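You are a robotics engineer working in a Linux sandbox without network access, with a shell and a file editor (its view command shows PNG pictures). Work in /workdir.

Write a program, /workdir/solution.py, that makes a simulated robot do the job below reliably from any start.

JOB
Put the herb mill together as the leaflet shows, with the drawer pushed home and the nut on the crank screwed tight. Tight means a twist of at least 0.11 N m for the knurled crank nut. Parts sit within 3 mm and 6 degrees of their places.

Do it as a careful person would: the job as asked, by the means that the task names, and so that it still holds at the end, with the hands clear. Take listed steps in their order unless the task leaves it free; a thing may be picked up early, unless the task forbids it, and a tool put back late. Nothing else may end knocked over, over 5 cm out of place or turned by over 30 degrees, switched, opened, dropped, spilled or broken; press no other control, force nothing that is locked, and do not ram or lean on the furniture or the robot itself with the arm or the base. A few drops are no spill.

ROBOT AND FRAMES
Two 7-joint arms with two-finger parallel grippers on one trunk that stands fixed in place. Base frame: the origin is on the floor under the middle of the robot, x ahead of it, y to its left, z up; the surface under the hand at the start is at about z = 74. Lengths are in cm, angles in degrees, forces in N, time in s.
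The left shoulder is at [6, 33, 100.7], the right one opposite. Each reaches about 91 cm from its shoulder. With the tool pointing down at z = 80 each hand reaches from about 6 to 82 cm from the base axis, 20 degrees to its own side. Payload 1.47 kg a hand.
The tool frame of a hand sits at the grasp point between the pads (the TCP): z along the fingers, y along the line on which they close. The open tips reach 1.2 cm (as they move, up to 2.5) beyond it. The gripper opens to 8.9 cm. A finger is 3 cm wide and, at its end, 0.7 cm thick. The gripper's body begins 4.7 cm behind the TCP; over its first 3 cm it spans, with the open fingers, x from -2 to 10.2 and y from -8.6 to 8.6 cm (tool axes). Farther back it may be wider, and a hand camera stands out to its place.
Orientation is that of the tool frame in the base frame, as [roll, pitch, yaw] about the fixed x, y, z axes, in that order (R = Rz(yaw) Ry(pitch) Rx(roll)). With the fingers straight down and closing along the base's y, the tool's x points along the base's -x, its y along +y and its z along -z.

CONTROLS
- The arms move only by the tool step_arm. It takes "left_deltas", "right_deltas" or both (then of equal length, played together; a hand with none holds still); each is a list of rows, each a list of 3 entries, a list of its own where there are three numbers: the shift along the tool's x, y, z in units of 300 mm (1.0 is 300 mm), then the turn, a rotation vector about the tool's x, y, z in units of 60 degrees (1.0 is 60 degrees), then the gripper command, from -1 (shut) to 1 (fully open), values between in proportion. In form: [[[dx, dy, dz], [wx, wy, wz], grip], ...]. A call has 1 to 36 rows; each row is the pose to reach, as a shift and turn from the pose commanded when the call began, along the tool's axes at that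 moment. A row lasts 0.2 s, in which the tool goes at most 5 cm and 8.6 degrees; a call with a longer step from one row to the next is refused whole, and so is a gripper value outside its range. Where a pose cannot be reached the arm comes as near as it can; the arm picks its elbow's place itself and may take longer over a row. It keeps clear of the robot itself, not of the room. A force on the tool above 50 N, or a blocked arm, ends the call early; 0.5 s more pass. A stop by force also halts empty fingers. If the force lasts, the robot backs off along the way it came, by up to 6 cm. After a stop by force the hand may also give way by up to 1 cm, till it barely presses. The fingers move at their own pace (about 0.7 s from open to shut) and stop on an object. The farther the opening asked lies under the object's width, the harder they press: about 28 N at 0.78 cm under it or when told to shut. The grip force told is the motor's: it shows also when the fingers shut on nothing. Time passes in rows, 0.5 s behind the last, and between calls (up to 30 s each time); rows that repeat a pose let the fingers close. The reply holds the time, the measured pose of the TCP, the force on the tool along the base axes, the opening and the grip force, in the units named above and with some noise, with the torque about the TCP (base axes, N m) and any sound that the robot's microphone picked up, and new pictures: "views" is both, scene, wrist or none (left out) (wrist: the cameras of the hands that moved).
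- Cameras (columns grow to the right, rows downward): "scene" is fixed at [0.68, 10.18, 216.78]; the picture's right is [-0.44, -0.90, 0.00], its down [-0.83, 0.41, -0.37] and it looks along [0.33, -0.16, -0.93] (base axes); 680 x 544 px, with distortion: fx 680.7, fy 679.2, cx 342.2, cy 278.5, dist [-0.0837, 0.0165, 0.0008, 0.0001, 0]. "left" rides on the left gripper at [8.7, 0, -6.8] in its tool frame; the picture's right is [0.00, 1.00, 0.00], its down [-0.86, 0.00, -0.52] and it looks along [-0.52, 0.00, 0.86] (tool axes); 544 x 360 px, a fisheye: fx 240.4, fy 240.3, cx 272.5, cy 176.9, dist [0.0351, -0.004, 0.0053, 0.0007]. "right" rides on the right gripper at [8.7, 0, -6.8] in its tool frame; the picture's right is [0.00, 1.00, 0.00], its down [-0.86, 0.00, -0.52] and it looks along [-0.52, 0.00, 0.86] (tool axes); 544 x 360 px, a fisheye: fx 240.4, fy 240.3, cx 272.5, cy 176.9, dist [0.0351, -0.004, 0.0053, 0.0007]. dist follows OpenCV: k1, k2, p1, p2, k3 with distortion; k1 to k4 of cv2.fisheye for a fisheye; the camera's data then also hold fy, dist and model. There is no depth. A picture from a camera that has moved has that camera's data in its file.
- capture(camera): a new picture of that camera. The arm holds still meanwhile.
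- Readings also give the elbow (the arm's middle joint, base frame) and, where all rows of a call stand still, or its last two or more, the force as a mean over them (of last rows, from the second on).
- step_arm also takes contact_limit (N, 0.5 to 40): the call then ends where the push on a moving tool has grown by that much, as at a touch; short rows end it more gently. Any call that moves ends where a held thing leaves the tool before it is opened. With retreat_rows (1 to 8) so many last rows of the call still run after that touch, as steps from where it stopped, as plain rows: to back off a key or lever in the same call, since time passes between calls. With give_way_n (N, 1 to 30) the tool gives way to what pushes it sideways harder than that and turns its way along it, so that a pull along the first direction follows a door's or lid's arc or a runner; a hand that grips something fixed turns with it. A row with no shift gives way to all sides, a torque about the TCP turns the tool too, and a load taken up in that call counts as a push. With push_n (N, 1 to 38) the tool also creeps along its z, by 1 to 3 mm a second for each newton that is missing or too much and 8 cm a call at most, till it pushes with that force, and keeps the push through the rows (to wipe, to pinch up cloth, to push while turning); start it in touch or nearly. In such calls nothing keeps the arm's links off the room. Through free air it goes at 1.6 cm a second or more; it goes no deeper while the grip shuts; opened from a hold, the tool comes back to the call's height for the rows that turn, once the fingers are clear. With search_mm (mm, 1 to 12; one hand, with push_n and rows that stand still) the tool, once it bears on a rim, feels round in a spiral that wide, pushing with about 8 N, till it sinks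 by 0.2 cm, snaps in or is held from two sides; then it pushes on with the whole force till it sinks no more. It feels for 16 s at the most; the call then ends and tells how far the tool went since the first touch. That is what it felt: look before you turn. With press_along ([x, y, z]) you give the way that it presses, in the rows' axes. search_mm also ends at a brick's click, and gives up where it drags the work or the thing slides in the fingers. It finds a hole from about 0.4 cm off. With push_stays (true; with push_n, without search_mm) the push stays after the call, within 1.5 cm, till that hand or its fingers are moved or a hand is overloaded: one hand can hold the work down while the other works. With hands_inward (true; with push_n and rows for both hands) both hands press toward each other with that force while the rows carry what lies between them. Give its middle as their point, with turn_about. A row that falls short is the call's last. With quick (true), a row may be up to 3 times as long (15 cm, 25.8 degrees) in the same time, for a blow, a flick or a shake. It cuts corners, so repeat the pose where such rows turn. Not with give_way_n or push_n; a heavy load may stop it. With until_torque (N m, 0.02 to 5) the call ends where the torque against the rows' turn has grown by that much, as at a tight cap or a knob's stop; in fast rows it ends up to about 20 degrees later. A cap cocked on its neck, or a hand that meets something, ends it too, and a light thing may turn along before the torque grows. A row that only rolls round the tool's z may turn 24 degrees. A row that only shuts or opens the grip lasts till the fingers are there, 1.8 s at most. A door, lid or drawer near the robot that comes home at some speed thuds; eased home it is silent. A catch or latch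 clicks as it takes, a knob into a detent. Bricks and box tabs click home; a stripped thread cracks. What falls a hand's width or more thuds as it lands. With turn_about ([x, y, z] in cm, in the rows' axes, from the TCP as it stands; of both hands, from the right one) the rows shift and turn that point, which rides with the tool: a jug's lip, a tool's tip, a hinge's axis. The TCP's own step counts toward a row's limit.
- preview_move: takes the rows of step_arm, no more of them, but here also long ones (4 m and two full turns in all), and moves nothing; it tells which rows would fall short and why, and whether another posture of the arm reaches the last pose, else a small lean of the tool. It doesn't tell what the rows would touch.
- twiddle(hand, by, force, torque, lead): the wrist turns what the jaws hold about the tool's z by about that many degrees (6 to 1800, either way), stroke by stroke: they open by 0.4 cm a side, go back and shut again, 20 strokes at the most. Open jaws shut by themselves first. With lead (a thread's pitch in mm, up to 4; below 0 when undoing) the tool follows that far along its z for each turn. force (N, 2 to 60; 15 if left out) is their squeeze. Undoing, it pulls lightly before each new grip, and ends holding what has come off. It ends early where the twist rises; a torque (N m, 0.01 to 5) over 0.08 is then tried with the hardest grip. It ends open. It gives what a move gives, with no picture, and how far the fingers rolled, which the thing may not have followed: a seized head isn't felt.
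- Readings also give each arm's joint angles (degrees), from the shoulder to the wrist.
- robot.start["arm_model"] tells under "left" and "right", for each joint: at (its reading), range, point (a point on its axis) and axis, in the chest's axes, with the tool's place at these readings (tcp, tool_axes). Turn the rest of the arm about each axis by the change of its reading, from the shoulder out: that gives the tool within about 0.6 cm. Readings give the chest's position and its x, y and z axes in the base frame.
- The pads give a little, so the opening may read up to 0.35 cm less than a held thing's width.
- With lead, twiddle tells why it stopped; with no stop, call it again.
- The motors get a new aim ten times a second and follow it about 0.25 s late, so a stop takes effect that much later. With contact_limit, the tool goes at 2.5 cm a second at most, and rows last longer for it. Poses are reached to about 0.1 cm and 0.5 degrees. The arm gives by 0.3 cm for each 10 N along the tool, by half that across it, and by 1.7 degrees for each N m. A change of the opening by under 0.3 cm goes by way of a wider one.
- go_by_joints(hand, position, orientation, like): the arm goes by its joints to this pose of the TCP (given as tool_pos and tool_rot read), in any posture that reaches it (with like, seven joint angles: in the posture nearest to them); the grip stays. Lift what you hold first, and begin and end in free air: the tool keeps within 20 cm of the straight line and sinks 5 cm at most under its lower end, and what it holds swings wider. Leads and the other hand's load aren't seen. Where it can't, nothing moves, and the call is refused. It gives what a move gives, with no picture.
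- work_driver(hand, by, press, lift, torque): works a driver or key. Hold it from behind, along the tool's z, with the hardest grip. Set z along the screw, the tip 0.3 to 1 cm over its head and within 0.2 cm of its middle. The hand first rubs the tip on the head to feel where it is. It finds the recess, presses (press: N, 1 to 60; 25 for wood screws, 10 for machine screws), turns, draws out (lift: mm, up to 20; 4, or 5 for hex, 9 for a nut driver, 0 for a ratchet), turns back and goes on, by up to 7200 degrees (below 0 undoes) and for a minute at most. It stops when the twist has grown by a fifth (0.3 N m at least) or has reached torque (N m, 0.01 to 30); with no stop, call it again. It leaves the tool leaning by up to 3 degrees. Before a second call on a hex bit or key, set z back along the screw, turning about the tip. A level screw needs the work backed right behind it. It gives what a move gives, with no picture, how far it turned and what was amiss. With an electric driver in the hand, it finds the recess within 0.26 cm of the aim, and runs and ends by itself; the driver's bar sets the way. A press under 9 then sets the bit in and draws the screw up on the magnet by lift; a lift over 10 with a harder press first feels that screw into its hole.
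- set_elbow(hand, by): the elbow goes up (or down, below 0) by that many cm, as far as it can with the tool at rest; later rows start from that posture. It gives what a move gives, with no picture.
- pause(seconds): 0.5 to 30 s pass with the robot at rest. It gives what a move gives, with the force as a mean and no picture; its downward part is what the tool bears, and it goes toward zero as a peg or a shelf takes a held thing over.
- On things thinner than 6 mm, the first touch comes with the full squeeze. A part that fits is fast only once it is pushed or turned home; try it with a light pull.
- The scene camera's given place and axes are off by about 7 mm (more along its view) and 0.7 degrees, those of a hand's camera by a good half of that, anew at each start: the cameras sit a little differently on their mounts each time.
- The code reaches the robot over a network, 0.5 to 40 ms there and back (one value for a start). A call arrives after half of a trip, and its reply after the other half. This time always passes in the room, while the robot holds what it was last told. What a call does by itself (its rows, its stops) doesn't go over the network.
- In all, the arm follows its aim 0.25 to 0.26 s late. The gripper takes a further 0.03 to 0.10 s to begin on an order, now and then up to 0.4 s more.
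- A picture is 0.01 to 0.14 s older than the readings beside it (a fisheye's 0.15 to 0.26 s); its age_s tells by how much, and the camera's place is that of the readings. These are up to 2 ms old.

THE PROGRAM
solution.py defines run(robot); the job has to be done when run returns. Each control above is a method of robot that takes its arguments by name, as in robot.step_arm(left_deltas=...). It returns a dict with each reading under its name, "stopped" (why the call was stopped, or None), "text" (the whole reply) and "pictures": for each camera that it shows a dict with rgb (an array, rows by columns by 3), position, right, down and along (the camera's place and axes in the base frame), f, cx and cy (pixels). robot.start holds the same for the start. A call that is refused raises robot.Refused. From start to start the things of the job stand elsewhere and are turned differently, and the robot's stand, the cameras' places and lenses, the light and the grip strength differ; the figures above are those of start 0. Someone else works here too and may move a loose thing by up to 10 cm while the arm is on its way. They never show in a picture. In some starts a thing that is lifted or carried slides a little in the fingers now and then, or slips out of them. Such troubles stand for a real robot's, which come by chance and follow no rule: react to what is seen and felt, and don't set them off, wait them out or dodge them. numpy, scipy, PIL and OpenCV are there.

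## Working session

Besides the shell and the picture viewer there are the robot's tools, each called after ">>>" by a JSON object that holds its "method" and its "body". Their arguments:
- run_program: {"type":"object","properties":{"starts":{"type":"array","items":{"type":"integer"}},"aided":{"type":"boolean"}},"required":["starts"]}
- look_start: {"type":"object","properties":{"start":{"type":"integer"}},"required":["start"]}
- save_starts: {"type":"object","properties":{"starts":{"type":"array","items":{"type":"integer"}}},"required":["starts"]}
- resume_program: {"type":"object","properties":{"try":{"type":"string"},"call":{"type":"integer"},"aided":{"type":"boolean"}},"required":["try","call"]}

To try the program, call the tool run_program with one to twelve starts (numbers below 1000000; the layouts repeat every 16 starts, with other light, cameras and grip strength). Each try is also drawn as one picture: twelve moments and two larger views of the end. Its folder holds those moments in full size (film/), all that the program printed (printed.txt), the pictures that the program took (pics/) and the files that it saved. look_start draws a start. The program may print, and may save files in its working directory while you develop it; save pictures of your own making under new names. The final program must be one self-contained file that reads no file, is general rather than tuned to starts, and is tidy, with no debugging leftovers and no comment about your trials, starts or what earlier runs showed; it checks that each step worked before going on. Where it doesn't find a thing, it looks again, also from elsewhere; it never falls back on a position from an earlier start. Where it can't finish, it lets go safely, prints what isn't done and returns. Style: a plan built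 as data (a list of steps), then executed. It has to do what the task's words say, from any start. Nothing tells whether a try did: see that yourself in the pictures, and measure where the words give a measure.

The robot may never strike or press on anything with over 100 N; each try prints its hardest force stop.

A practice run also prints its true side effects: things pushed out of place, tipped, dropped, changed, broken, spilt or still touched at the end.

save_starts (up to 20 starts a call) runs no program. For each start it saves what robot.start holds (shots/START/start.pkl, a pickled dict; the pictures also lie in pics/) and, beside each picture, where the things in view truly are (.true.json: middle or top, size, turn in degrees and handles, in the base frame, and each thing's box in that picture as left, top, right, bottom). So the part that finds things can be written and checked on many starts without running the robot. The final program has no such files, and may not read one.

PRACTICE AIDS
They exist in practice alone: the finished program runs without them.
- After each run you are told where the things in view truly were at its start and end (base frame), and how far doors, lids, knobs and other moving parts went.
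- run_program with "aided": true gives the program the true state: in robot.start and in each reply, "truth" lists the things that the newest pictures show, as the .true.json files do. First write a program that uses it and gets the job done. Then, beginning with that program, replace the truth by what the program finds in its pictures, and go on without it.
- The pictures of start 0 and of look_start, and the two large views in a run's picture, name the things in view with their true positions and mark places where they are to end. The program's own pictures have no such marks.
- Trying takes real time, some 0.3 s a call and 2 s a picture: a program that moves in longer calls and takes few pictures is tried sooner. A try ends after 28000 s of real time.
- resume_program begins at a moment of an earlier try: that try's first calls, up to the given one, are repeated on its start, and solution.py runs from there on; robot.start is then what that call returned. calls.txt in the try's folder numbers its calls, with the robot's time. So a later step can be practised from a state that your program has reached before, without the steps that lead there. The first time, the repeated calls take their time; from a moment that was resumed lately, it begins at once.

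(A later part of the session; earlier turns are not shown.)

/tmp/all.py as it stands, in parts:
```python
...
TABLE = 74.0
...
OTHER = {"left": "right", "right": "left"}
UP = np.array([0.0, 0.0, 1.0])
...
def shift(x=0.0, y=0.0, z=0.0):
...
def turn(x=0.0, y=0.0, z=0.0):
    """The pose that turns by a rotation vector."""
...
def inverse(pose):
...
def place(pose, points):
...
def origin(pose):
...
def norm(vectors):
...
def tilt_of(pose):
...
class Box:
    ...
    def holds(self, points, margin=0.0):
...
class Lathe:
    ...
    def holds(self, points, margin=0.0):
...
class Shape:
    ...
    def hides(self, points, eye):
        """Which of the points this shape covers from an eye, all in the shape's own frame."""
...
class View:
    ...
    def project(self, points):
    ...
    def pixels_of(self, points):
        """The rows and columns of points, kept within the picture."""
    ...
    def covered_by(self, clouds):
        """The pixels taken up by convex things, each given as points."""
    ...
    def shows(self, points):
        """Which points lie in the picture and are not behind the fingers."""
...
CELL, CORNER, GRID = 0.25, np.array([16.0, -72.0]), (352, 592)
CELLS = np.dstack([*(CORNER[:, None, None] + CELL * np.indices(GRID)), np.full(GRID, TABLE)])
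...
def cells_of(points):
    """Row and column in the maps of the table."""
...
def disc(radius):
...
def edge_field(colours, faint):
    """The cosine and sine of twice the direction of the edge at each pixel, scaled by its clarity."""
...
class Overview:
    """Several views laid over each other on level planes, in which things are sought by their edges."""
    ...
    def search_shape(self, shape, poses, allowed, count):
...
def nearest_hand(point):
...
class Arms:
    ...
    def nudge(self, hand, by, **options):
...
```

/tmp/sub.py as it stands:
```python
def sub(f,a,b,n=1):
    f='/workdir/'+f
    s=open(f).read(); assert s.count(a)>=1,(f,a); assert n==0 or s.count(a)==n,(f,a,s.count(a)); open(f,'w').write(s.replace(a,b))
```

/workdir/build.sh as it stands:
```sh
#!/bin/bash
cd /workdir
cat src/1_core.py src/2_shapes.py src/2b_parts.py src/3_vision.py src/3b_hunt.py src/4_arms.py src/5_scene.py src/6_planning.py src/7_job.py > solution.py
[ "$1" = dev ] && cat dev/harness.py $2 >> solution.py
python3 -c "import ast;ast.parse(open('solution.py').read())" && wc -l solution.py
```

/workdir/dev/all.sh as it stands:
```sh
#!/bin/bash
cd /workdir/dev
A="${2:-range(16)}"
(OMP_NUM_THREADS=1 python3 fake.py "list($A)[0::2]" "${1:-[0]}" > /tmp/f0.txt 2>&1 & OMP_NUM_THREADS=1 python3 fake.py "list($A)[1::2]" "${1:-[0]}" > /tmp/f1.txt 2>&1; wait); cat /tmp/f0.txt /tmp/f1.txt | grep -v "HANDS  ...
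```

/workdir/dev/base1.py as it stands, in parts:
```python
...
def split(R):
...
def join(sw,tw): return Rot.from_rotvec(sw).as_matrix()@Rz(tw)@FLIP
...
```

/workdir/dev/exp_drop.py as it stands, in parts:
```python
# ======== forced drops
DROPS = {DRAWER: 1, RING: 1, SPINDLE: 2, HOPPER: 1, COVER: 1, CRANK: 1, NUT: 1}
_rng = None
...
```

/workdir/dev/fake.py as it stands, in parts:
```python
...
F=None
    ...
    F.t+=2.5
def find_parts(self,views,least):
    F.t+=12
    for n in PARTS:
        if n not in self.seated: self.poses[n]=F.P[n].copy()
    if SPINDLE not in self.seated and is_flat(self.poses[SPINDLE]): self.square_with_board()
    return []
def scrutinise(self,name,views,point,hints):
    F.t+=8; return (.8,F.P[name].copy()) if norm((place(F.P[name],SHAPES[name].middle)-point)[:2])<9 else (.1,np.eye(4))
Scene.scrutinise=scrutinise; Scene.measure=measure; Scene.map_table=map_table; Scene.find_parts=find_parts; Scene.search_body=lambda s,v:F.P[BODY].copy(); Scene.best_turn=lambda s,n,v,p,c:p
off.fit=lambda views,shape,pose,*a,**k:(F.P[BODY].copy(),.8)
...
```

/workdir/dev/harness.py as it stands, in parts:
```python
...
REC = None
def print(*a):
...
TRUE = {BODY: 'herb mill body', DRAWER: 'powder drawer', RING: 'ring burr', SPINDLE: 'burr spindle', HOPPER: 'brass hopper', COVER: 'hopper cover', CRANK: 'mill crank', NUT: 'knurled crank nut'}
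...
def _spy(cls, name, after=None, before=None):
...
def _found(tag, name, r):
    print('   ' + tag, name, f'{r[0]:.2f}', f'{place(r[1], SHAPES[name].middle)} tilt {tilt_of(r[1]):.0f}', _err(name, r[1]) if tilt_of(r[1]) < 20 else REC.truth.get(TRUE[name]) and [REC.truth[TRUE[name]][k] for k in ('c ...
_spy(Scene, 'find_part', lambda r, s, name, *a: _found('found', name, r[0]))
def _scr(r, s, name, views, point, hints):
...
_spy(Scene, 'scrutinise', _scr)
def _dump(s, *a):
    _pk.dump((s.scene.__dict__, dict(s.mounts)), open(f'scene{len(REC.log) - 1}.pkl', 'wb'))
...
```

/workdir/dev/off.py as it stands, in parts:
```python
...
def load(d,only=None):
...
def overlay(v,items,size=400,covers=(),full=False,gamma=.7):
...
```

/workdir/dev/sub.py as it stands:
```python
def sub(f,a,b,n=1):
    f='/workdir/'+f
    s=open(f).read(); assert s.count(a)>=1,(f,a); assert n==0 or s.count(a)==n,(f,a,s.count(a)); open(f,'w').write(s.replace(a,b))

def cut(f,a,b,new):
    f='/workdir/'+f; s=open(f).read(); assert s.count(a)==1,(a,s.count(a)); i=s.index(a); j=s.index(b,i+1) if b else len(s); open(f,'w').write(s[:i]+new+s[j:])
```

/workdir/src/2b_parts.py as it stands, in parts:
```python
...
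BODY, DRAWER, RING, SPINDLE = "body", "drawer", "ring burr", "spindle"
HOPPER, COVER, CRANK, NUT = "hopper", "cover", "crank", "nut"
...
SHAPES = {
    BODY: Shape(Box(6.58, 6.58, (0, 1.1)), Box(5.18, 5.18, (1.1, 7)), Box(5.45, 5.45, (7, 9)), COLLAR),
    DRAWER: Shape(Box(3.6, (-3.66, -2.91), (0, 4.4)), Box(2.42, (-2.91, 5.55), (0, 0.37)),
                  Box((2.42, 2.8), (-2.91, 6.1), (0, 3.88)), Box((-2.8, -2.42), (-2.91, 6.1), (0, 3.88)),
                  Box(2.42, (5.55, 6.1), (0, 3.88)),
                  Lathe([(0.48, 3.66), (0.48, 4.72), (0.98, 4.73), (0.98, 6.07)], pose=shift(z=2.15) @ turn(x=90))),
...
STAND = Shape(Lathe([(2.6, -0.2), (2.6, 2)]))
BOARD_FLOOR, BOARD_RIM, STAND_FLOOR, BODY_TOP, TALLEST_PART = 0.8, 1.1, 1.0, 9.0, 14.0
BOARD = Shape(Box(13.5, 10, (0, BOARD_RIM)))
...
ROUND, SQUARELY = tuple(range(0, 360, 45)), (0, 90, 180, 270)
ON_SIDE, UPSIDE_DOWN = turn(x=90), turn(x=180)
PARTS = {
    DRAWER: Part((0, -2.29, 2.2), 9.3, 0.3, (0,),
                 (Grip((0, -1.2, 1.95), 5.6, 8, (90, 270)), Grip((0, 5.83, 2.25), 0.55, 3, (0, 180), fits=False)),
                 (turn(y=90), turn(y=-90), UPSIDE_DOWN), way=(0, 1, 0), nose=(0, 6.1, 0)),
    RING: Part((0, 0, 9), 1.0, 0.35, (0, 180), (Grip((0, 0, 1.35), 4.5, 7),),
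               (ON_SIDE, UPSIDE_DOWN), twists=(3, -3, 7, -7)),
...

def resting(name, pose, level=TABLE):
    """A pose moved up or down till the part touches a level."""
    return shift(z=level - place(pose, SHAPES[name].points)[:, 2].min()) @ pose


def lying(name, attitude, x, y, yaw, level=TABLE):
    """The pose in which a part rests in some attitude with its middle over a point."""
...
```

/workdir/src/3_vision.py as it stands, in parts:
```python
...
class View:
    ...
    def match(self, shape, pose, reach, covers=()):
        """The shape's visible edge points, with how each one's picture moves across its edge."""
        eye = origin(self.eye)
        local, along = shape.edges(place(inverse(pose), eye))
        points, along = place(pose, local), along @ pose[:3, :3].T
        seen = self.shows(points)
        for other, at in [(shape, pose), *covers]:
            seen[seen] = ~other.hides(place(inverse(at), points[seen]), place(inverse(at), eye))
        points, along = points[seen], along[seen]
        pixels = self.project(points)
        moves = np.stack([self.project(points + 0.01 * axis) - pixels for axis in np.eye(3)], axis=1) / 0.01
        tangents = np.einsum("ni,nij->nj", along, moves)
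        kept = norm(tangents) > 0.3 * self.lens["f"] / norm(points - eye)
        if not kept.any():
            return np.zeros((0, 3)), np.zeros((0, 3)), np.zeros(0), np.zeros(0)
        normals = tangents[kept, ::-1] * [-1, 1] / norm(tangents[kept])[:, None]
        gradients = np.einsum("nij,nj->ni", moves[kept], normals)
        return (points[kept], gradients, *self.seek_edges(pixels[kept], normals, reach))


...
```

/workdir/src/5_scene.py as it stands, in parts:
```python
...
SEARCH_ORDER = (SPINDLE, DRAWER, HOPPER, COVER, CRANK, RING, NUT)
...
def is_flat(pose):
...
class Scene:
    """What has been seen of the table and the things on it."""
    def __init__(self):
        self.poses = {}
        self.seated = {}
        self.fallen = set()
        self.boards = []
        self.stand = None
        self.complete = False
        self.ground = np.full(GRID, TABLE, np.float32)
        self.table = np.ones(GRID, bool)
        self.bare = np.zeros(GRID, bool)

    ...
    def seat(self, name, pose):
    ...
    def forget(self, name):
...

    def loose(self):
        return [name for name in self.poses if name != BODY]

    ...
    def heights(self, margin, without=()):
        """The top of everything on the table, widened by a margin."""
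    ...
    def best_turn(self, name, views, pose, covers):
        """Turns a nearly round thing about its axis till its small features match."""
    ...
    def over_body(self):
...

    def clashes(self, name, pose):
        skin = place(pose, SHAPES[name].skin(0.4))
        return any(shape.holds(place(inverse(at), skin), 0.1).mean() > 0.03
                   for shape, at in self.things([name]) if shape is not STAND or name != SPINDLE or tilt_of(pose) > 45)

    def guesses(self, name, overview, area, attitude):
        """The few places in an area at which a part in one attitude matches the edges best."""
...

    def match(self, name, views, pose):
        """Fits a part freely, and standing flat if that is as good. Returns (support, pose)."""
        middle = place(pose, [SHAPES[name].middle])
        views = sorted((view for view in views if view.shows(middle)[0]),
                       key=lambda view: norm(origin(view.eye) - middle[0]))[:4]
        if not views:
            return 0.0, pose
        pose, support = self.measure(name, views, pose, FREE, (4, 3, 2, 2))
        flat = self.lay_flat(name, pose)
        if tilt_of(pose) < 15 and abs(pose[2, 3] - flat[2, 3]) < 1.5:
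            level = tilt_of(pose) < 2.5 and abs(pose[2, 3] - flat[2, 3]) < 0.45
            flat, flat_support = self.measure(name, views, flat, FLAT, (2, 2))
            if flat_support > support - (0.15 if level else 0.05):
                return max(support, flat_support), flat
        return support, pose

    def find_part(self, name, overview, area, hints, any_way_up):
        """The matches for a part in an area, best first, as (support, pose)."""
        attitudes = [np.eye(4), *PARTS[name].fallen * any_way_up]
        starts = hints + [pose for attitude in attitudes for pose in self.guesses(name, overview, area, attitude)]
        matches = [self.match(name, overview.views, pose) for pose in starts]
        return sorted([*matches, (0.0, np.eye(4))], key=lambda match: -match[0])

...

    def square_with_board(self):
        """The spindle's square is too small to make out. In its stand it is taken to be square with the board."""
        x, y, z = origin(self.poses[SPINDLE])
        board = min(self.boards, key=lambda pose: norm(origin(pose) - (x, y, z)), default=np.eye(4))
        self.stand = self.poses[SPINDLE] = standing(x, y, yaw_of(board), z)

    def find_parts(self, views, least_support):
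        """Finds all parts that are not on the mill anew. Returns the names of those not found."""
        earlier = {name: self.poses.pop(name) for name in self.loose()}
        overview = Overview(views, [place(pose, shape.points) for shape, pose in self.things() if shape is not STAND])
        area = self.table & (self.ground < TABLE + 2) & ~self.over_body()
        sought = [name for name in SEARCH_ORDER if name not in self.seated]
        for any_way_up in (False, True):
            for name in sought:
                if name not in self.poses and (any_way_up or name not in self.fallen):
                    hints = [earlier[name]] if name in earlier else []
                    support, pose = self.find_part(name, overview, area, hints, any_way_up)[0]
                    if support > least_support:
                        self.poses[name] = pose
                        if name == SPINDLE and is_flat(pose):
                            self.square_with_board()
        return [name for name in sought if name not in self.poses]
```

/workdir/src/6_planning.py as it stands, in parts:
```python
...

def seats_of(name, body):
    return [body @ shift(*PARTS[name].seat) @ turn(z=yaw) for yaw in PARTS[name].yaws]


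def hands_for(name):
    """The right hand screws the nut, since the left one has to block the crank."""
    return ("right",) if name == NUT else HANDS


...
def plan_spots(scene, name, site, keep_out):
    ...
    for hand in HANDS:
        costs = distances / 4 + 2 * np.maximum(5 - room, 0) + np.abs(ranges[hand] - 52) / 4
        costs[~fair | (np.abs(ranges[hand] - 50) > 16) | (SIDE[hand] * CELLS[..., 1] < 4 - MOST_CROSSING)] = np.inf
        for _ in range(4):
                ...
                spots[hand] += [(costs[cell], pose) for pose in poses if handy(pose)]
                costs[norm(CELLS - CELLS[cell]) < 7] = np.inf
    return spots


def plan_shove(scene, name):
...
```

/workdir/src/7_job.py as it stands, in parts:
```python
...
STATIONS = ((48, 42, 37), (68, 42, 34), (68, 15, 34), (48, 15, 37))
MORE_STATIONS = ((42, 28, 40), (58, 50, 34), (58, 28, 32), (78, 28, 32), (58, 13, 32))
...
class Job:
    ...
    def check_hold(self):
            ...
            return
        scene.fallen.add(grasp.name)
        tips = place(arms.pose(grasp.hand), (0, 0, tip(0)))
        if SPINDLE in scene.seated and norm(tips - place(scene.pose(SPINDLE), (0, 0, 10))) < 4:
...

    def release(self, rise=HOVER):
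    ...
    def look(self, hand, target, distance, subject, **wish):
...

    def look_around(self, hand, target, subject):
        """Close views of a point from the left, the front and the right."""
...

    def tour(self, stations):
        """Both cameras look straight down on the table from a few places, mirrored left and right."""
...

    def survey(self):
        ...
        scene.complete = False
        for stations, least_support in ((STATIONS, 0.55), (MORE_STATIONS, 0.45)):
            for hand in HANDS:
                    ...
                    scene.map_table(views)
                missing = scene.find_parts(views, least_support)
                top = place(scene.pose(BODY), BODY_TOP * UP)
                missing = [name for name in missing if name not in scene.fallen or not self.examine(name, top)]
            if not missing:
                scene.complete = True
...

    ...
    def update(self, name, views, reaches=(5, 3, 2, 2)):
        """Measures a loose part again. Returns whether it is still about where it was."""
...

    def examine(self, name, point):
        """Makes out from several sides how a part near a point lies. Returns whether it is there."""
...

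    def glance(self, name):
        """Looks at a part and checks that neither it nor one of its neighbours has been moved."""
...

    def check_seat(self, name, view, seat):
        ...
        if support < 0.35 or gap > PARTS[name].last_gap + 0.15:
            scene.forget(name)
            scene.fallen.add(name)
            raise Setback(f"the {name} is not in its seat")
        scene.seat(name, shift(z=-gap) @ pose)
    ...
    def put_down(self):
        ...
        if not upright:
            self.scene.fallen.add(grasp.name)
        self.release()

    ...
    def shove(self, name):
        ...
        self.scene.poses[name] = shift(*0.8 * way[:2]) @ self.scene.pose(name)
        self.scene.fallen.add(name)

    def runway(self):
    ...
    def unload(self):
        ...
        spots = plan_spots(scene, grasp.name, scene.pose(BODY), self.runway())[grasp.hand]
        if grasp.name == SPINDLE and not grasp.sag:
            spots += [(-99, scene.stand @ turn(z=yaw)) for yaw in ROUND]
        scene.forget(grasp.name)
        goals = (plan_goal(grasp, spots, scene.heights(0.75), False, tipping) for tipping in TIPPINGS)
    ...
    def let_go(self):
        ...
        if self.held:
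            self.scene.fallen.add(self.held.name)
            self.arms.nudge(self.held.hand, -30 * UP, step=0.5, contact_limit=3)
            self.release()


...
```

View /tmp/a.png

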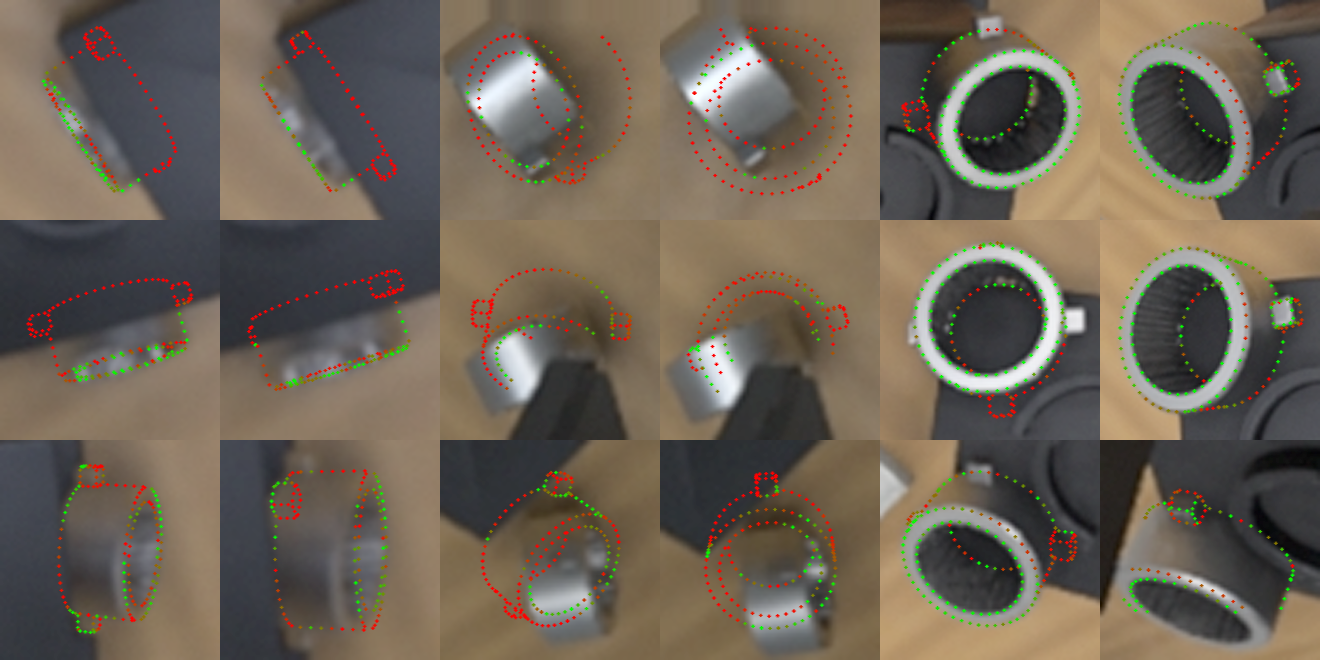

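```bash
cd /workdir && cat > src/3b_hunt.py <<'E'


@lru_cache(maxsize=None)
def sketches(shape, count=200, size=40):
    """A shape's visible edges from all round: the directions, a few points and tangents for each, and a weight."""
    z, angle = np.linspace(-0.995, 0.995, count), 2.4 * np.arange(count)
    directions = np.c_[np.sqrt(1 - z ** 2) * np.cos(angle), np.sqrt(1 - z ** 2) * np.sin(angle), z]
    edges, lengths = [], []
    for direction in directions:
        eye = shape.middle + 25 * direction
        points, along = shape.edges(eye)
        seen = np.flatnonzero(~shape.hides(points, eye) & (np.abs(along @ direction) < 0.85))
        chosen = seen[np.linspace(0, len(seen) - 1, size).astype(int)]
        edges.append([points[chosen] - shape.middle, along[chosen]])
        lengths.append(len(seen))
    return directions.astype(np.float32), np.array(edges, np.float32), np.array(lengths) / np.mean(lengths)


class Strays:
    """The sharp edges in a view that no known thing accounts for."""

    def __init__(self, view, things):
        self.view, self.eye, self.fields = view, np.float32(origin(view.eye)), {}
        known, depth = np.zeros(view.framed.shape, np.uint8), np.full(view.framed.shape, 50, np.float32)
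        for shape, pose in things:
            skin = place(pose, shape.skin(0.2))
            known[view.pixels_of(view.match(shape, pose, 2, things)[0])] = 1
            np.minimum.at(depth, view.pixels_of(skin), norm(skin - self.eye))
        usable = view.framed & ~view.covered_by(view.fingers)
        self.depth = np.where(usable, cv2.erode(depth, np.ones((3, 3))) + 0.8, 0)
        edges = np.dstack(edge_field(view.image, 1))
        slope = np.sqrt(norm(edges)) + 1e-6
        clarity = np.clip((slope - 0.7 * cv2.GaussianBlur(slope, (0, 0), 3) - 0.005) / 0.03, 0, 1)
        self.edges = edges * (clarity * (usable & (cv2.dilate(known, np.ones((5, 5))) == 0)) / slope ** 2)[..., None]

    def density(self, points):
        """How many stray edges there are round each point, and whether the point is in sight."""
        pixels = self.view.pixels_of(points)
        seen = norm(points - self.eye) < self.depth[pixels]
        return seen * cv2.GaussianBlur(norm(self.edges), (0, 0), 10)[pixels], seen

    def score(self, shape, middles, turns, blur):
        """How well many poses of a shape agree with the edges, and whether each is in the picture."""
        if blur not in self.fields:
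            field = cv2.GaussianBlur(self.edges, (0, 0), blur) * max(blur, 1.2)
            self.fields[blur] = field / np.maximum(norm(field), 1)[..., None]
        view, scores = self.view, np.zeros(len(middles))
        framed = view.framed[view.pixels_of(middles)] & (norm(middles - self.eye) < 48)
        middles, turns = middles[framed], turns[framed]
        directions, edges, weights = sketches(shape)
        nearest = (np.einsum("ni,nij->nj", self.eye - middles, turns) @ directions.T).argmax(axis=1)
        back = np.ascontiguousarray(turns.transpose(0, 2, 1))
        points = edges[nearest, 0] @ back + middles[:, None]
        moves = np.stack([view.project(middles + 0.1 * axis) - view.project(middles) for axis in np.eye(3)], axis=1)
        u, v = np.moveaxis(edges[nearest, 1] @ (back @ np.float32(moves)), -1, 0)
        pixels = view.pixels_of(points)
        cosine, sine = np.moveaxis(self.fields[blur][pixels], -1, 0)
        agreement = ((u * u - v * v) * cosine + 2 * u * v * sine) / (u * u + v * v + 1e-9)
        seen = norm(points - self.eye) < self.depth[pixels]
        scores[framed] = weights[nearest] * np.mean(seen * (agreement - 0.1), axis=1)
        return scores, framed


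class Hunt:
    """Seeks a shape that rests on something and may be turned any way.

    Many poses are drawn where there are stray edges; the best of them are varied in ever smaller steps.
    """
    DRAWS = 36000
    ROUNDS = (1200, 0.6, 4), (600, 0.45, 3), (300, 0.3, 2), (100, 0.2, 1.5), (40, 0.12, 1), (20, 0.08, 1)
    chance = np.random.default_rng(0)

    def __init__(self, shape, views, things, heights):
        self.shape, self.heights = shape, cv2.erode(heights, disc(0.6))
        self.strays = [Strays(view, things) for view in views]
        self.hull = np.float32(shape.points[::len(shape.points) // 80 + 1] - shape.middle)
        self.size = norm(self.hull).max()

    def score(self, middles, turns, blur):
        total, count = np.sum([each.score(self.shape, middles, turns, blur) for each in self.strays], axis=0)
        return total / np.maximum(count, 3)

    def score_of(self, pose):
        return self.score(place(pose, [self.shape.middle]), pose[None, :3, :3], 1)[0]

    def drop(self, spots, turns, blur):
        """Lets each pose down till it touches. Returns rows of its middle and its score."""
        rows = []
        for first in range(0, len(spots), 4000):
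            at, matrices = spots[first:first + 4000], np.float32(turns[first:first + 4000].as_matrix())
            points = self.hull @ matrices.transpose(0, 2, 1)
            levels = np.max(self.heights[cells_of(points[..., :2] + at[:, None])] - points[..., 2], axis=1)
            middles = np.float32(np.c_[at, levels])
            rows.append(np.c_[middles, self.score(middles, matrices, blur)])
        return np.vstack(rows)

    def draw(self, area, attitudes):
        points = np.c_[CELLS[area][:, :2], self.heights[area] + 1.5]
        total, count = np.sum([each.density(points) for each in self.strays], axis=0)
        odds = (total / (count + 1) + 0.002) ** 2
        spots = points[self.chance.choice(len(points), self.DRAWS, p=odds / odds.sum()), :2]
        yaws, rolls = self.chance.uniform(0, 2 * np.pi, (2, self.DRAWS // 2, 1)) * UP
        rests = np.array(attitudes)[self.chance.integers(len(attitudes), size=len(yaws)), :3, :3]
        at_rest = Rotation.from_rotvec(yaws) * Rotation.from_matrix(rests) * Rotation.from_rotvec(rolls)
        return spots, Rotation.concatenate([at_rest, Rotation.random(len(yaws), self.chance)])

    def search(self, area, attitudes, count):
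        """The best few poses in an area that differ from each other."""
        spots, turns = self.draw(area, attitudes)
        for kept, step, blur in self.ROUNDS:
            rows = self.drop(spots, turns, blur)
            order = np.argsort(-rows[:, 3])
            traits = np.c_[rows[:, :3], self.size * turns.apply(UP) / 2][order]
            leaders = order[np.sort(np.unique(np.round(traits / 1.2), axis=0, return_index=True)[1])[:kept]]
            parents = np.tile(leaders, 12 + 600 // kept)
            steps = step * self.chance.normal(size=(len(parents), 5))
            steps[:len(leaders)] = 0
            spots = rows[parents, :2] + steps[:, :2]
            ranked, turns = turns[order], Rotation.from_rotvec(steps[:, 2:] / self.size) * turns[parents]
        chosen = [0]
        for index, trait in enumerate(traits):
            if len(chosen) < count and norm(traits[chosen] - trait).min() > 0.8:
                chosen.append(index)
        return [shift(*traits[i, :3]) @ turn(*ranked[i].as_rotvec(degrees=True)) @ shift(*-self.shape.middle)
                for i in chosen]
E
cd dev && python3 - <<'E'
from sub import *
f='src/5_scene.py'
sub(f,"self.fallen = set()","self.fallen = {}")
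cut(f,"    def clashes(self","    def match(self",'''    def clashes(self, name, pose):
        skin = place(pose, SHAPES[name].skin(0.4))
        return any(shape.holds(place(inverse(at), skin), 0.1).mean() > 0.03
                   for shape, at in self.things([name]) if shape is not STAND or name != SPINDLE)

''')
cut(f,"    def find_part(self","    def square_with_board",'''    def find_part(self, name, overview, area, hints):
        """The best match for a part that stands about upright in an area, as (support, pose)."""
        shape = SHAPES[name]
        yaws = np.arange(0, 360, 80 / norm(shape.high - shape.low)) if name in (DRAWER, CRANK) else (0,)
        floors = (STAND_FLOOR,) if name == SPINDLE else (0, BOARD_FLOOR)
        starts = [lying(name, np.eye(4), 0, 0, yaw, TABLE + floor) for yaw in yaws for floor in floors]
        found = [pose for _, pose in overview.search_shape(shape, starts, area, 10) if not self.clashes(name, pose)]
        matches = [self.match(name, overview.views, pose) for pose in hints + found[:4]]
        return max(matches, key=lambda match: match[0], default=(0.0, None))

    def hunt(self, name, views, point=None, radius=0):
        """The likeliest poses of a part near a point or anywhere, however it lies, as (score, support, pose)."""
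        shape, things = SHAPES[name], self.things([name])
        hunt = Hunt(shape, views, things + [(BOARD, board) for board in self.boards], self.heights(0.25, [name]))
        area = self.table & (self.ground < TABLE + 2)
        if point is not None:
            area &= norm((CELLS - point)[..., :2]) < radius
        poses = hunt.search(area, [np.eye(4), *PARTS[name].fallen], 5) if area.any() else []
        if point is not None and self.over_body()[cells_of(point)]:
            poses += seats_of(name, self.pose(BODY))
        if name == RING:
            poses += [pose @ shift(z=2 * shape.middle[2]) @ UPSIDE_DOWN for pose in poses[:1]]
            poses = [self.best_turn(RING, views, self.match(RING, views, pose)[1], things) for pose in poses]
        matches = [self.match(name, views, pose) for pose in poses]
        return sorted(((hunt.score_of(pose), support, pose) for support, pose in matches), key=lambda hit: -hit[0])

''')
cut(f,"    def find_parts(self",None,'''    def find_parts(self, views):
        """Finds the loose parts anew, but for those that fell. Returns the names of those not found."""
        earlier = {name: self.poses.pop(name) for name in self.loose()}
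        overview = Overview(views, [place(pose, shape.points) for shape, pose in self.things() if shape is not STAND])
        area = self.table & (self.ground < TABLE + 2) & ~self.over_body()
        sought = [name for name in SEARCH_ORDER if name not in self.seated]
        for name in (name for name in sought if name not in self.fallen):
            support, pose = self.find_part(name, overview, area, [earlier[name]] if name in earlier else [])
            if support > 0.5:
                self.poses[name] = pose
                if name == SPINDLE and is_flat(pose):
                    self.square_with_board()
        return [name for name in sought if name not in self.poses]
''')
sub(f,"    def loose(self):",'''    def lose(self, name, pose):
        """Notes that a part lies in some unknown way near a pose."""
        self.fallen[name] = place(pose, SHAPES[name].middle)

    def loose(self):''')
f='src/6_planning.py'
s=open('/workdir/'+f).read(); i=s.index('def seats_of'); j=s.index('def hands_for'); blk=s[i:j]; open('/workdir/'+f,'w').write(s[:i]+s[j:])
sub('src/2b_parts.py','def resting(name',blk+'def resting(name')
sub(f,'''                costs[norm(CELLS - CELLS[cell]) < 7] = np.inf
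''','''                costs[norm(CELLS - CELLS[cell]) < 7] = np.inf
        if name == SPINDLE and norm(origin(scene.pose(name)) - origin(scene.stand)) > 1:
            spots[hand] += [(0, scene.stand @ turn(z=yaw)) for yaw in ROUND]
''')
f='src/7_job.py'
sub(f,"        scene.fallen.add(grasp.name)\n        tips","        scene.lose(grasp.name, arms.pose(grasp.hand) @ inverse(grasp.tool))\n        tips")
sub(f,"            scene.forget(name)\n            scene.fallen.add(name)\n","            scene.forget(name)\n            scene.lose(name, seat)\n")
sub(f,"            self.scene.fallen.add(grasp.name)\n        self.release()","            self.scene.lose(grasp.name, grasp.goal)\n        self.release()")
sub(f,"        self.scene.fallen.add(name)\n","        self.scene.lose(name, self.scene.pose(name))\n")
sub(f,"""            self.scene.fallen.add(self.held.name)
            self.arms.nudge(self.held.hand, -30 * UP, step=0.5, contact_limit=3)
""","""            self.arms.nudge(self.held.hand, -30 * UP, step=0.5, contact_limit=3)
            self.scene.lose(self.held.name, self.arms.pose(self.held.hand) @ inverse(self.held.tool))
""")
sub(f,'''        if grasp.name == SPINDLE and not grasp.sag:
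            spots += [(-99, scene.stand @ turn(z=yaw)) for yaw in ROUND]
''','''        spots = [(cost, goal) for cost, goal in spots if not (grasp.sag and grasp.name == SPINDLE and is_flat(goal))]
''')
sub(f,"for stations, least_support in ((STATIONS, 0.55), (MORE_STATIONS, 0.45)):","for stations in (STATIONS, MORE_STATIONS):")
sub(f,'''                missing = scene.find_parts(views, least_support)
                top = place(scene.pose(BODY), BODY_TOP * UP)
                missing = [name for name in missing if name not in scene.fallen or not self.examine(name, top)]
''','''                missing = scene.find_parts(views)
                if stations is MORE_STATIONS or set(missing) <= set(scene.fallen):
                    missing = [name for name in missing if not self.track_down(name, views)]
''')
cut(f,"    def examine(self","    def glance",'''    def track_down(self, name, views):
        """Looks for a part wherever the views hint at it, and where it fell."""
        scene, tried = self.scene, []
        points = [place(pose, SHAPES[name].middle) for score, _, pose in scene.hunt(name, views) if score > 0.05]
        points[1:1] = [scene.fallen[name]] if name in scene.fallen else []
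        for point in points:
            if len(tried) < 3 and all(norm((point - other)[:2]) > 4 for other in tried):
                tried.append(point)
                if self.examine(name, point):
                    return True
        return False

    def examine(self, name, point):
        """Makes out from several sides how a part near a point lies. Returns whether it is there."""
        scene, views, radius = self.scene, [], 10
        scene.forget(name)
        point = np.r_[point[:2], min(point[2], scene.heights(0.25)[cells_of(point)] + 6)]
        for hands in ((0,), (1, 0), (0,)):
            hand = nearest_hand(point)
            with suppress(Setback):
                views += self.look_around(OTHER[hand] if hands[0] and abs(point[1]) < 12 else hand, point, len(views))
            hits = scene.hunt(name, views[-6:], point, radius) if views else []
            if hits and hits[0][0] > 0.06:
                score, support, pose = hits[0]
                middle = place(pose, SHAPES[name].middle)
                if norm(middle - point) < 3 and score > 0.15 and support > 0.5:
                    self.accept(name, pose)
                    return True
                point, radius = middle, 5
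        return False

    def accept(self, name, pose):
        scene = self.scene
        scene.poses[name] = pose
        scene.fallen.pop(name, None)
        if name != NUT and norm(origin(pose) - origin(seats_of(name, scene.pose(BODY))[0])) < 0.3 and tilt_of(pose) < 10:
            scene.seat(name, pose)

''')
sub(f,"for hands in ((0,), (1, 0), (0,)):","for count in range(3):")
sub(f,"views += self.look_around(OTHER[hand] if hands[0] and abs(point[1]) < 12 else hand, point, len(views))","views += self.look_around(OTHER[hand] if count == 1 and abs(point[1]) < 12 else hand, point, [], 30 * count)")
cut(f,"    def look_around(self","    def tour",'''    def look_around(self, hand, target, subject, offset=0):
        """Close views of a point from the left, the front and the right."""
        wishes = (85 - offset, 10), (offset, 45), (-85 + offset, 10)
        return [self.look(hand, target, 22, subject, turned=turned, lean=lean) for turned, lean in wishes]

''')
f='dev/harness.py'
cut(f,"_spy(Scene, 'find_part'","def _dump",'''_spy(Scene, 'find_part', lambda r, s, name, *a: r[1] is not None and _found('found', name, r))
def _scr(r, s, name, views, point=None, radius=0):
    for h in r[:2]: _found(f'HUNT {len(views)}v r{radius} score {h[0]:.2f}', name, h[1:])
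    REC.meas.append((len(REC.log) - 1, 'hunt', name, point, radius, r, dict(s.poses), dict(s.seated), dict(views[0].mounts), s.stand, len(views)))
_spy(Scene, 'hunt', _scr)
''')
E
cat > t14.py <<'E'
from off import *
def cases(run,kind=('scrutinise','hunt')):
    d='/workdir/runs/'+run; M=[m for m in pickle.load(open(d+'/meas.pkl','rb')) if m[1] in kind]; V,mounts=load(d)
    for m in M:
        call,_,name,point,radius,r,poses,seated,mo,stand=m[:10]; mounts.update(mo)
        f=max((f for f in glob.glob(d+'/scene*.pkl') if int(f.split('scene')[-1][:-4])<=call),key=lambda f:int(f.split('scene')[-1][:-4]),default=None) or sorted(glob.glob(d+'/scene*.pkl'))[0]
        S=Scene(); S.__dict__.update(pickle.load(open(f,'rb'))[0]); S.poses=dict(poses); S.seated=seated; S.poses.pop(name,None)
        yield call,name,point,radius,S,[v for v in V if v.call<=call],(m[10] if len(m)>10 else 3)
def trial(S,name,views,point,radius,n=2):
    t=time.time(); R=S.hunt(name,views,point,radius); T=views[-1].truth[TRUE[name]]
    print(name,'true',T['centre'],T['tilt'],len(views),f'{time.time()-t:.1f}s',' | '.join(f'{sc:.2f} {sup:.2f} d{norm(place(q,SHAPES[name].middle)-T["centre"]):.1f} t{tilt_of(q):.0f}' for sc,sup,q in R[:4]),flush=True)
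    return R[0][2]
def sheet(name,views,q,size=200): return np.vstack([overlay(v,[(SHAPES[name],q)],size) if v.shows(place(q,SHAPES[name].points)).mean()>.2 else np.zeros((size,size,3),np.uint8) for v in views])
if __name__=='__main__':
    for run,k in (('018_start0',1),('018_start3',1),('018_start3',2),('018_start12',1),('018_start9',2),('018_start9',3),('018_start9',4)):
        call,name,point,radius,S,V,n=list(cases(run))[k]; c=np.array(V[-1].truth[TRUE[name]]['centre'])
        trial(S,name,V[-3:],c+(3,-2,0),10)
        trial(S,name,[v for v in V if 'tour' in v.tag][-8:],None,0)
E
python3 t14.py
```

```text
ring burr true [43.2, 3.2, 76.5] 63 3 20.9s 0.09 0.44 d0.7 t108 | 0.09 0.44 d0.7 t108 | 0.08 0.43 d0.2 t115 | 0.05 0.22 d0.9 t89
ring burr true [43.2, 3.2, 76.5] 63 8 26.4s 0.23 0.41 d35.5 t111 | 0.16 0.41 d35.5 t111 | 0.14 0.38 d38.4 t110 | 0.12 0.32 d40.0 t106
ring burr true [45.9, 8.3, 76.3] 90 3 12.3s 0.22 0.59 d0.1 t92 | 0.19 0.61 d0.1 t91 | 0.18 0.59 d0.1 t88 | 0.18 0.61 d0.1 t91
ring burr true [45.9, 8.3, 76.3] 90 8 21.8s 0.22 0.41 d37.7 t100 | 0.18 0.41 d38.2 t74 | 0.18 0.56 d56.7 t75 | 0.14 0.45 d37.9 t79
ring burr true [45.9, 8.3, 76.3] 90 3 8.8s 0.22 0.62 d0.1 t91 | 0.17 0.63 d0.3 t89 | 0.10 0.28 d1.3 t152 | 0.10 0.32 d1.0 t36
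ring burr true [45.9, 8.3, 76.3] 90 8 21.4s 0.25 0.43 d44.3 t58 | 0.19 0.44 d45.2 t122 | 0.15 0.26 d39.3 t120 | 0.13 0.45 d44.5 t122
ring burr true [46.3, 4.8, 84.1] 0 3 14.0s 0.53 0.74 d0.1 t1 | 0.52 0.74 d0.0 t1 | 0.39 0.51 d0.1 t178 | 0.38 0.49 d0.0 t176
ring burr true [46.3, 4.8, 84.1] 0 8 24.8s 0.22 0.26 d41.3 t70 | 0.20 0.34 d40.0 t66 | 0.20 0.27 d40.8 t70 | 0.17 0.37 d40.3 t114
spindle true [29.4, -16.0, 75.0] 96 3 9.4s 0.37 0.62 d0.1 t95 | 0.21 0.47 d0.6 t100 | 0.18 0.36 d1.6 t107 | 0.18 0.35 d1.4 t108
spindle true [29.4, -16.0, 75.0] 96 8 9.6s 0.11 0.09 d80.2 t117 | 0.11 0.31 d50.1 t110 | 0.10 0.30 d49.3 t95 | 0.08 0.31 d50.6 t110
spindle true [52.3, -8.0, 79.6] 34 3 6.1s 0.27 0.65 d0.0 t34 | 0.21 0.63 d0.1 t34 | 0.08 0.31 d0.8 t38 | 0.06 0.18 d1.1 t21
spindle true [52.3, -8.0, 79.6] 34 8 8.2s 0.13 0.31 d28.2 t93 | 0.11 0.32 d31.6 t105 | 0.09 0.35 d29.5 t101 | 0.09 0.26 d27.1 t89
spindle true [52.3, -8.0, 79.6] 34 3 6.2s 0.24 0.65 d0.1 t34 | 0.08 0.30 d0.8 t38 | 0.08 0.39 d0.5 t30 | 0.06 0.29 d1.3 t32
spindle true [52.3, -8.0, 79.6] 34 8 7.8s 0.16 0.34 d47.9 t33 | 0.14 0.35 d53.4 t110 | 0.12 0.33 d49.3 t144 | 0.12 0.43 d36.4 t50
```

```bash
cd /workdir/dev && python3 - <<'E'
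from t14 import *
ims=[]
for run,k in (('018_start3',1),('018_start9',3)):
    call,name,point,radius,S,V,n=list(cases(run))[k]; views=[v for v in V if 'tour' in v.tag][-8:]
    H=Hunt(SHAPES[name],views,S.things([name])+[(BOARD,b) for b in S.boards],S.heights(.25,[name]))
    pts=np.c_[CELLS.reshape(-1,3)[:,:2],H.heights.ravel()+1.5]; tot,cnt=np.sum([e.density(pts) for e in H.strays],axis=0); D=(tot/(cnt+1)).reshape(GRID)
    im=cv2.applyColorMap(np.uint8(np.clip(D*1200,0,255)),cv2.COLORMAP_VIRIDIS); im[~(S.table&(S.ground<76))]//=2
    r,c=cells_of(np.array(V[-1].truth[TRUE[name]]['centre'])); cv2.circle(im,(int(c),int(r)),20,(0,0,255),1)
    e=[np.uint8(np.dstack([norm(H.strays[i].edges)*255]*3)*.7+.3*views[i].lens['rgb'][...,::-1])[:352] for i in (4,)]
    ims.append(np.hstack([im[::-1,::-1]]+e))
cv2.imwrite('/tmp/a.png',np.vstack(ims))
E
```

```text
(no output)
```

View /tmp/a.png

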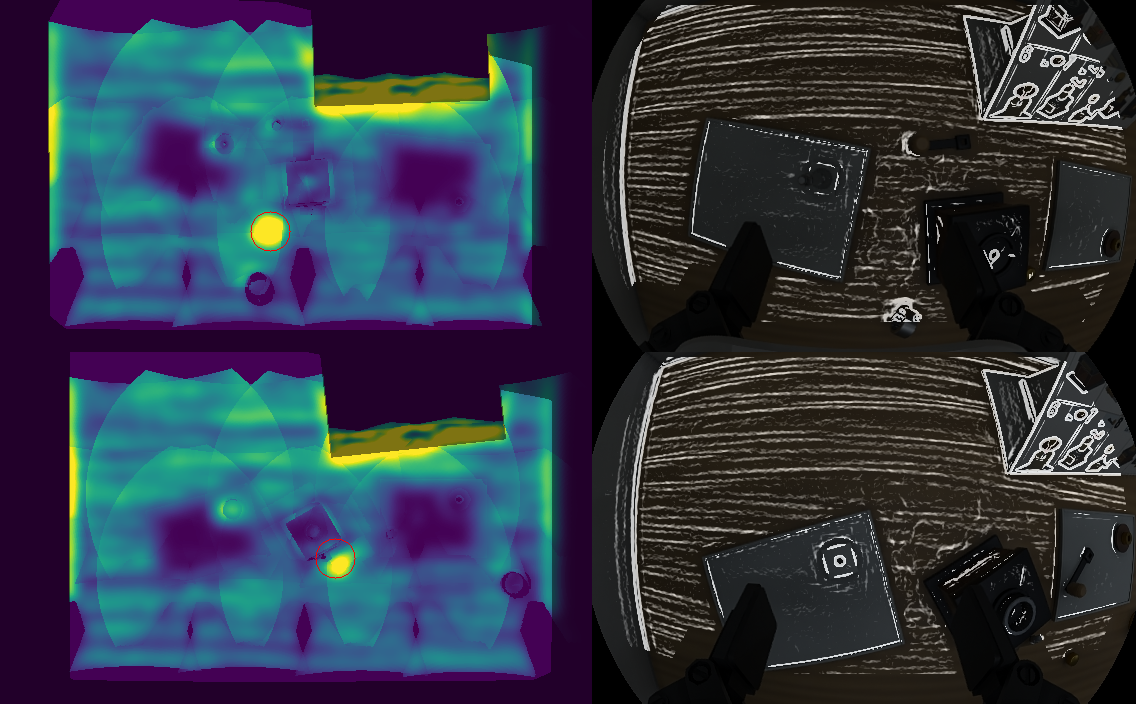

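```bash
cd /workdir/dev && python3 - <<'E'
from sub import *
f='src/3b_hunt.py'
cut(f,'    """The sharp edges in a view','        edges = np.dstack','''    """The sharp edges in a view that neither a known thing nor the ignored points account for."""

    def __init__(self, view, things, ignored):
        self.view, self.eye, self.fields = view, np.float32(origin(view.eye)), {}
        known, depth = np.zeros(view.framed.shape, np.uint8), np.full(view.framed.shape, 50, np.float32)
        for shape, pose in things:
            skin = place(pose, shape.skin(0.2))
            known[view.pixels_of(view.match(shape, pose, 2, things)[0])] = 1
            np.minimum.at(depth, view.pixels_of(skin), norm(skin - self.eye))
        usable = view.framed & ~view.covered_by(view.fingers)
        self.depth = np.where(usable, cv2.erode(depth, np.ones((3, 3))) + 0.8, 0)
        known[view.pixels_of(ignored[self.density(ignored, 0 * depth)[1]])] = 1
''')
sub(f,"known[view.pixels_of(ignored[self.density(ignored, 0 * depth)[1]])] = 1","known[view.pixels_of(ignored[self.sees(ignored)])] = 1")
sub(f,"(0, 0), 3) - 0.005) / 0.03, 0, 1)","(0, 0), 3) - 0.012) / 0.03, 0, 1)")
cut(f,"    def density(self","    def score(self, shape",'''    def sees(self, points):
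        return norm(points - self.eye) < self.depth[self.view.pixels_of(points)]

    def density(self, points):
        """How many stray edges there are round each point, and whether the point is in sight."""
        seen = self.sees(points)
        return seen * cv2.GaussianBlur(norm(self.edges), (0, 0), 10)[self.view.pixels_of(points)], seen

''')
sub(f,'''    def __init__(self, shape, views, things, heights):
        self.shape, self.heights = shape, cv2.erode(heights, disc(0.6))
        self.strays = [Strays(view, things) for view in views]
''','''    def __init__(self, shape, strays, heights):
        self.shape, self.strays, self.heights = shape, strays, cv2.erode(heights, disc(0.6))
''')
sub(f,'''    def draw(self, area, attitudes):
        points = np.c_[CELLS[area][:, :2], self.heights[area] + 1.5]
        total, count = np.sum([each.density(points) for each in self.strays], axis=0)
        odds = (total / (count + 1) + 0.002) ** 2
        spots = points[self.chance.choice(len(points), self.DRAWS, p=odds / odds.sum()), :2]
''','''    def density(self, area):
        points = np.c_[CELLS[area][:, :2], self.heights[area] + 1.5]
        total, count = np.sum([each.density(points) for each in self.strays], axis=0)
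        return total / (count + 1)

    def draw(self, area, attitudes):
        odds = (self.density(area) + 0.01) ** 2
        spots = self.chance.choice(CELLS[area][:, :2], self.DRAWS, p=odds / odds.sum())
''')
sub(f,"framed = view.framed[view.pixels_of(middles)] & (norm(middles - self.eye) < 48)","framed = view.framed[view.pixels_of(middles)]")
f='src/5_scene.py'
cut(f,"    def hunt(self","        if name == RING:\n            poses +=",'''    def start_hunt(self, name, views):
        """Edges on the leaflet, the wall, the stand and the rims of the boards tell nothing about a lost part."""
        rims = cv2.morphologyEx(self.ground, cv2.MORPH_GRADIENT, disc(0.25)) > 0.1
        dull = rims | (self.ground > TABLE + 2) | (cv2.erode(np.uint8(self.table), disc(2)) == 0)
        ignored = [np.c_[CELLS[dull][:, :2], np.minimum(self.ground[dull], TABLE + 27)]]
        ignored += [] if self.stand is None else [place(self.stand, STAND.skin(0.2))]
        strays = [Strays(view, self.things([name]), np.vstack(ignored)) for view in views]
        return Hunt(SHAPES[name], strays, self.heights(0.25, [name]))

    def suspects(self, name, views):
        """The few spots at which the views show most signs of something unknown."""
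        hunt, density = self.start_hunt(name, views), np.zeros(GRID)
        area = self.table & (cv2.dilate(self.ground, disc(2)) < TABLE + 2)
        density[area] = hunt.density(area)
        peaks = np.argwhere((density == cv2.dilate(density, disc(5))) & (density > 0.01))
        peaks = sorted(map(tuple, peaks), key=lambda cell: -density[cell])[:3]
        return [np.r_[CELLS[cell][:2], hunt.heights[cell] + 1.5] for cell in peaks]

    def hunt(self, name, views, point, radius):
        """The likeliest poses of a part near a point, however it lies or leans, as (score, support, pose)."""
        shape, things, hunt = SHAPES[name], self.things([name]), self.start_hunt(name, views)
        area = norm((CELLS - point)[..., :2]) < radius
        poses = hunt.search(area, [np.eye(4), *PARTS[name].fallen], 5)
        if self.over_body()[cells_of(point)]:
            poses += seats_of(name, self.pose(BODY))
''')
f='src/7_job.py'
sub(f,'''        points = [place(pose, SHAPES[name].middle) for score, _, pose in scene.hunt(name, views) if score > 0.05]
''','''        points = scene.suspects(name, views)
''')
sub(f,"if hits and hits[0][0] > 0.06:","if hits and hits[0][0] > 0.05:")
sub('dev/t14.py',"trial(S,name,[v for v in V if 'tour' in v.tag][-8:],None,0)","t=time.time(); print('   suspects',[round(norm(p-c),1) for p in S.suspects(name,[v for v in V if 'tour' in v.tag][-8:])],round(time.time()-t))")
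sub('dev/harness.py',"_spy(Scene, 'hunt', _scr)","_spy(Scene, 'hunt', _scr)\n_spy(Scene, 'suspects', lambda r, s, name, v: print('   SUSPECTS', name, np.array(r).round().tolist(), s.fallen.get(name), REC.truth.get(TRUE[name], {}).get('centre')))")
E
python3 t14.py
```

```text
ring burr true [43.2, 3.2, 76.5] 63 3 17.1s 0.08 0.44 d0.7 t108 | 0.08 0.44 d0.7 t108 | 0.05 0.44 d0.5 t71 | 0.05 0.23 d0.8 t89
   suspects [np.float64(1.5), np.float64(28.7), np.float64(39.5)] 3
ring burr true [45.9, 8.3, 76.3] 90 3 14.3s 0.20 0.61 d0.2 t91 | 0.16 0.61 d0.2 t91 | 0.15 0.57 d0.1 t89 | 0.08 0.30 d1.0 t46
   suspects [np.float64(0.9), np.float64(12.1), np.float64(10.0)] 3
ring burr true [45.9, 8.3, 76.3] 90 3 13.0s 0.18 0.62 d0.1 t91 | 0.17 0.48 d0.9 t93 | 0.16 0.62 d0.1 t89 | 0.13 0.54 d0.7 t91
   suspects [np.float64(1.0), np.float64(62.6), np.float64(76.4)] 3
ring burr true [46.3, 4.8, 84.1] 0 3 17.2s 0.51 0.75 d0.1 t1 | 0.50 0.74 d0.0 t1 | 0.37 0.51 d0.1 t178 | 0.33 0.51 d0.1 t178
   suspects [np.float64(1.2), np.float64(34.7), np.float64(48.9)] 2
spindle true [29.4, -16.0, 75.0] 96 3 7.8s 0.30 0.61 d0.1 t95 | 0.24 0.46 d0.6 t100 | 0.19 0.37 d1.4 t106 | 0.18 0.40 d0.7 t101
   suspects [np.float64(3.8), np.float64(33.1), np.float64(84.4)] 2
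spindle true [52.3, -8.0, 79.6] 34 3 5.9s 0.26 0.65 d0.0 t34 | 0.10 0.31 d0.8 t38 | 0.06 0.40 d0.5 t30 | 0.05 0.24 d2.3 t147
   suspects [np.float64(4.6), np.float64(9.5), np.float64(39.2)] 2
spindle true [52.3, -8.0, 79.6] 34 3 7.4s 0.21 0.66 d0.0 t33 | 0.12 0.38 d0.6 t30 | 0.05 0.24 d2.6 t144 | 0.05 0.28 d1.1 t151
   suspects [np.float64(4.5), np.float64(62.3), np.float64(55.2)] 3
```

```bash
cd /workdir && echo "ATTEMPTS = 6" >> dev/exp_drop.py && sed -i 's/DRAWER: 1, RING: 1, SPINDLE: 2/DRAWER: 0, RING: 1, SPINDLE: 2/' dev/exp_drop.py && cd dev && python3 - <<'E'
from sub import *
f='dev/fake.py'
cut(f,"def scrutinise(","Scene.scrutinise",'''def hunt(self,name,views,point,radius):
    F.t+=8; return [(.4,.8,F.P[name].copy()) if norm((place(F.P[name],SHAPES[name].middle)-point)[:2])<radius else (0,.1,np.eye(4))]
Scene.suspects=lambda s,name,v:[place(F.P[name],SHAPES[name].middle)+(2,2,0)]
''')
sub(f,"Scene.scrutinise=scrutinise","Scene.hunt=hunt")
sub(f,"def find_parts(self,views,least):","def find_parts(self,views):")
sub(f,"        if n not in self.seated: self.poses[n]=F.P[n].copy()\n    if SPINDLE not in self.seated and is_flat(self.poses[SPINDLE]): self.square_with_board()\n    return []","        self.poses.pop(n,None)\n        if n not in self.seated and n not in self.fallen: self.poses[n]=F.P[n].copy()\n    if SPINDLE in self.poses and is_flat(self.poses[SPINDLE]): self.square_with_board()\n    return [n for n in PARTS if n not in self.poses and n not in self.seated]")
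E
time DROP=0.35 FAST=1 ./all.sh '[0]' '[1,3]'; cd ..; ./build.sh dev dev/exp_drop.py
```

```text
L1 s0 t=851 calls=295 pics=102 cpu=44 err=0.07 crank=3 site=(58,0) sep=99 pushR12 draL rin~L24 rinL rinL spiL spiL70 hopR cov~R8 covR cra~R16 craL nutR nutR
       dropped ring burr at [59. 21. 75.] tilt 0
       dropped spindle at [60. 13. 76.] tilt 96
       dropped nut at [ 65. -29.  75.] tilt 0
L3 s0 t=1127 calls=259 pics=217 cpu=88 err=40.61 crank=-178 site=(58,-1) sep=99 hop~R draL rinL spiL spi~L90 spiR70 spiL70
       dropped spindle at [78.  9. 76.] tilt 96
       settled spindle from tilt 96 to 96
       dropped spindle at [ 48. -12.  76.] tilt 96
       dropped spindle at [48. -2. 76.] tilt 96
       > set the spindle through the ring: not found: spindle
       > Not done: set the spindle through the ring; put the hopper on; put the cover on; put the crank on the square; start the nut on its thread; screw the nut tight; turn the crank to the side; che
2232 solution.py
real	1m29.337s
user	2m10.174s
sys	0m1.684s
```

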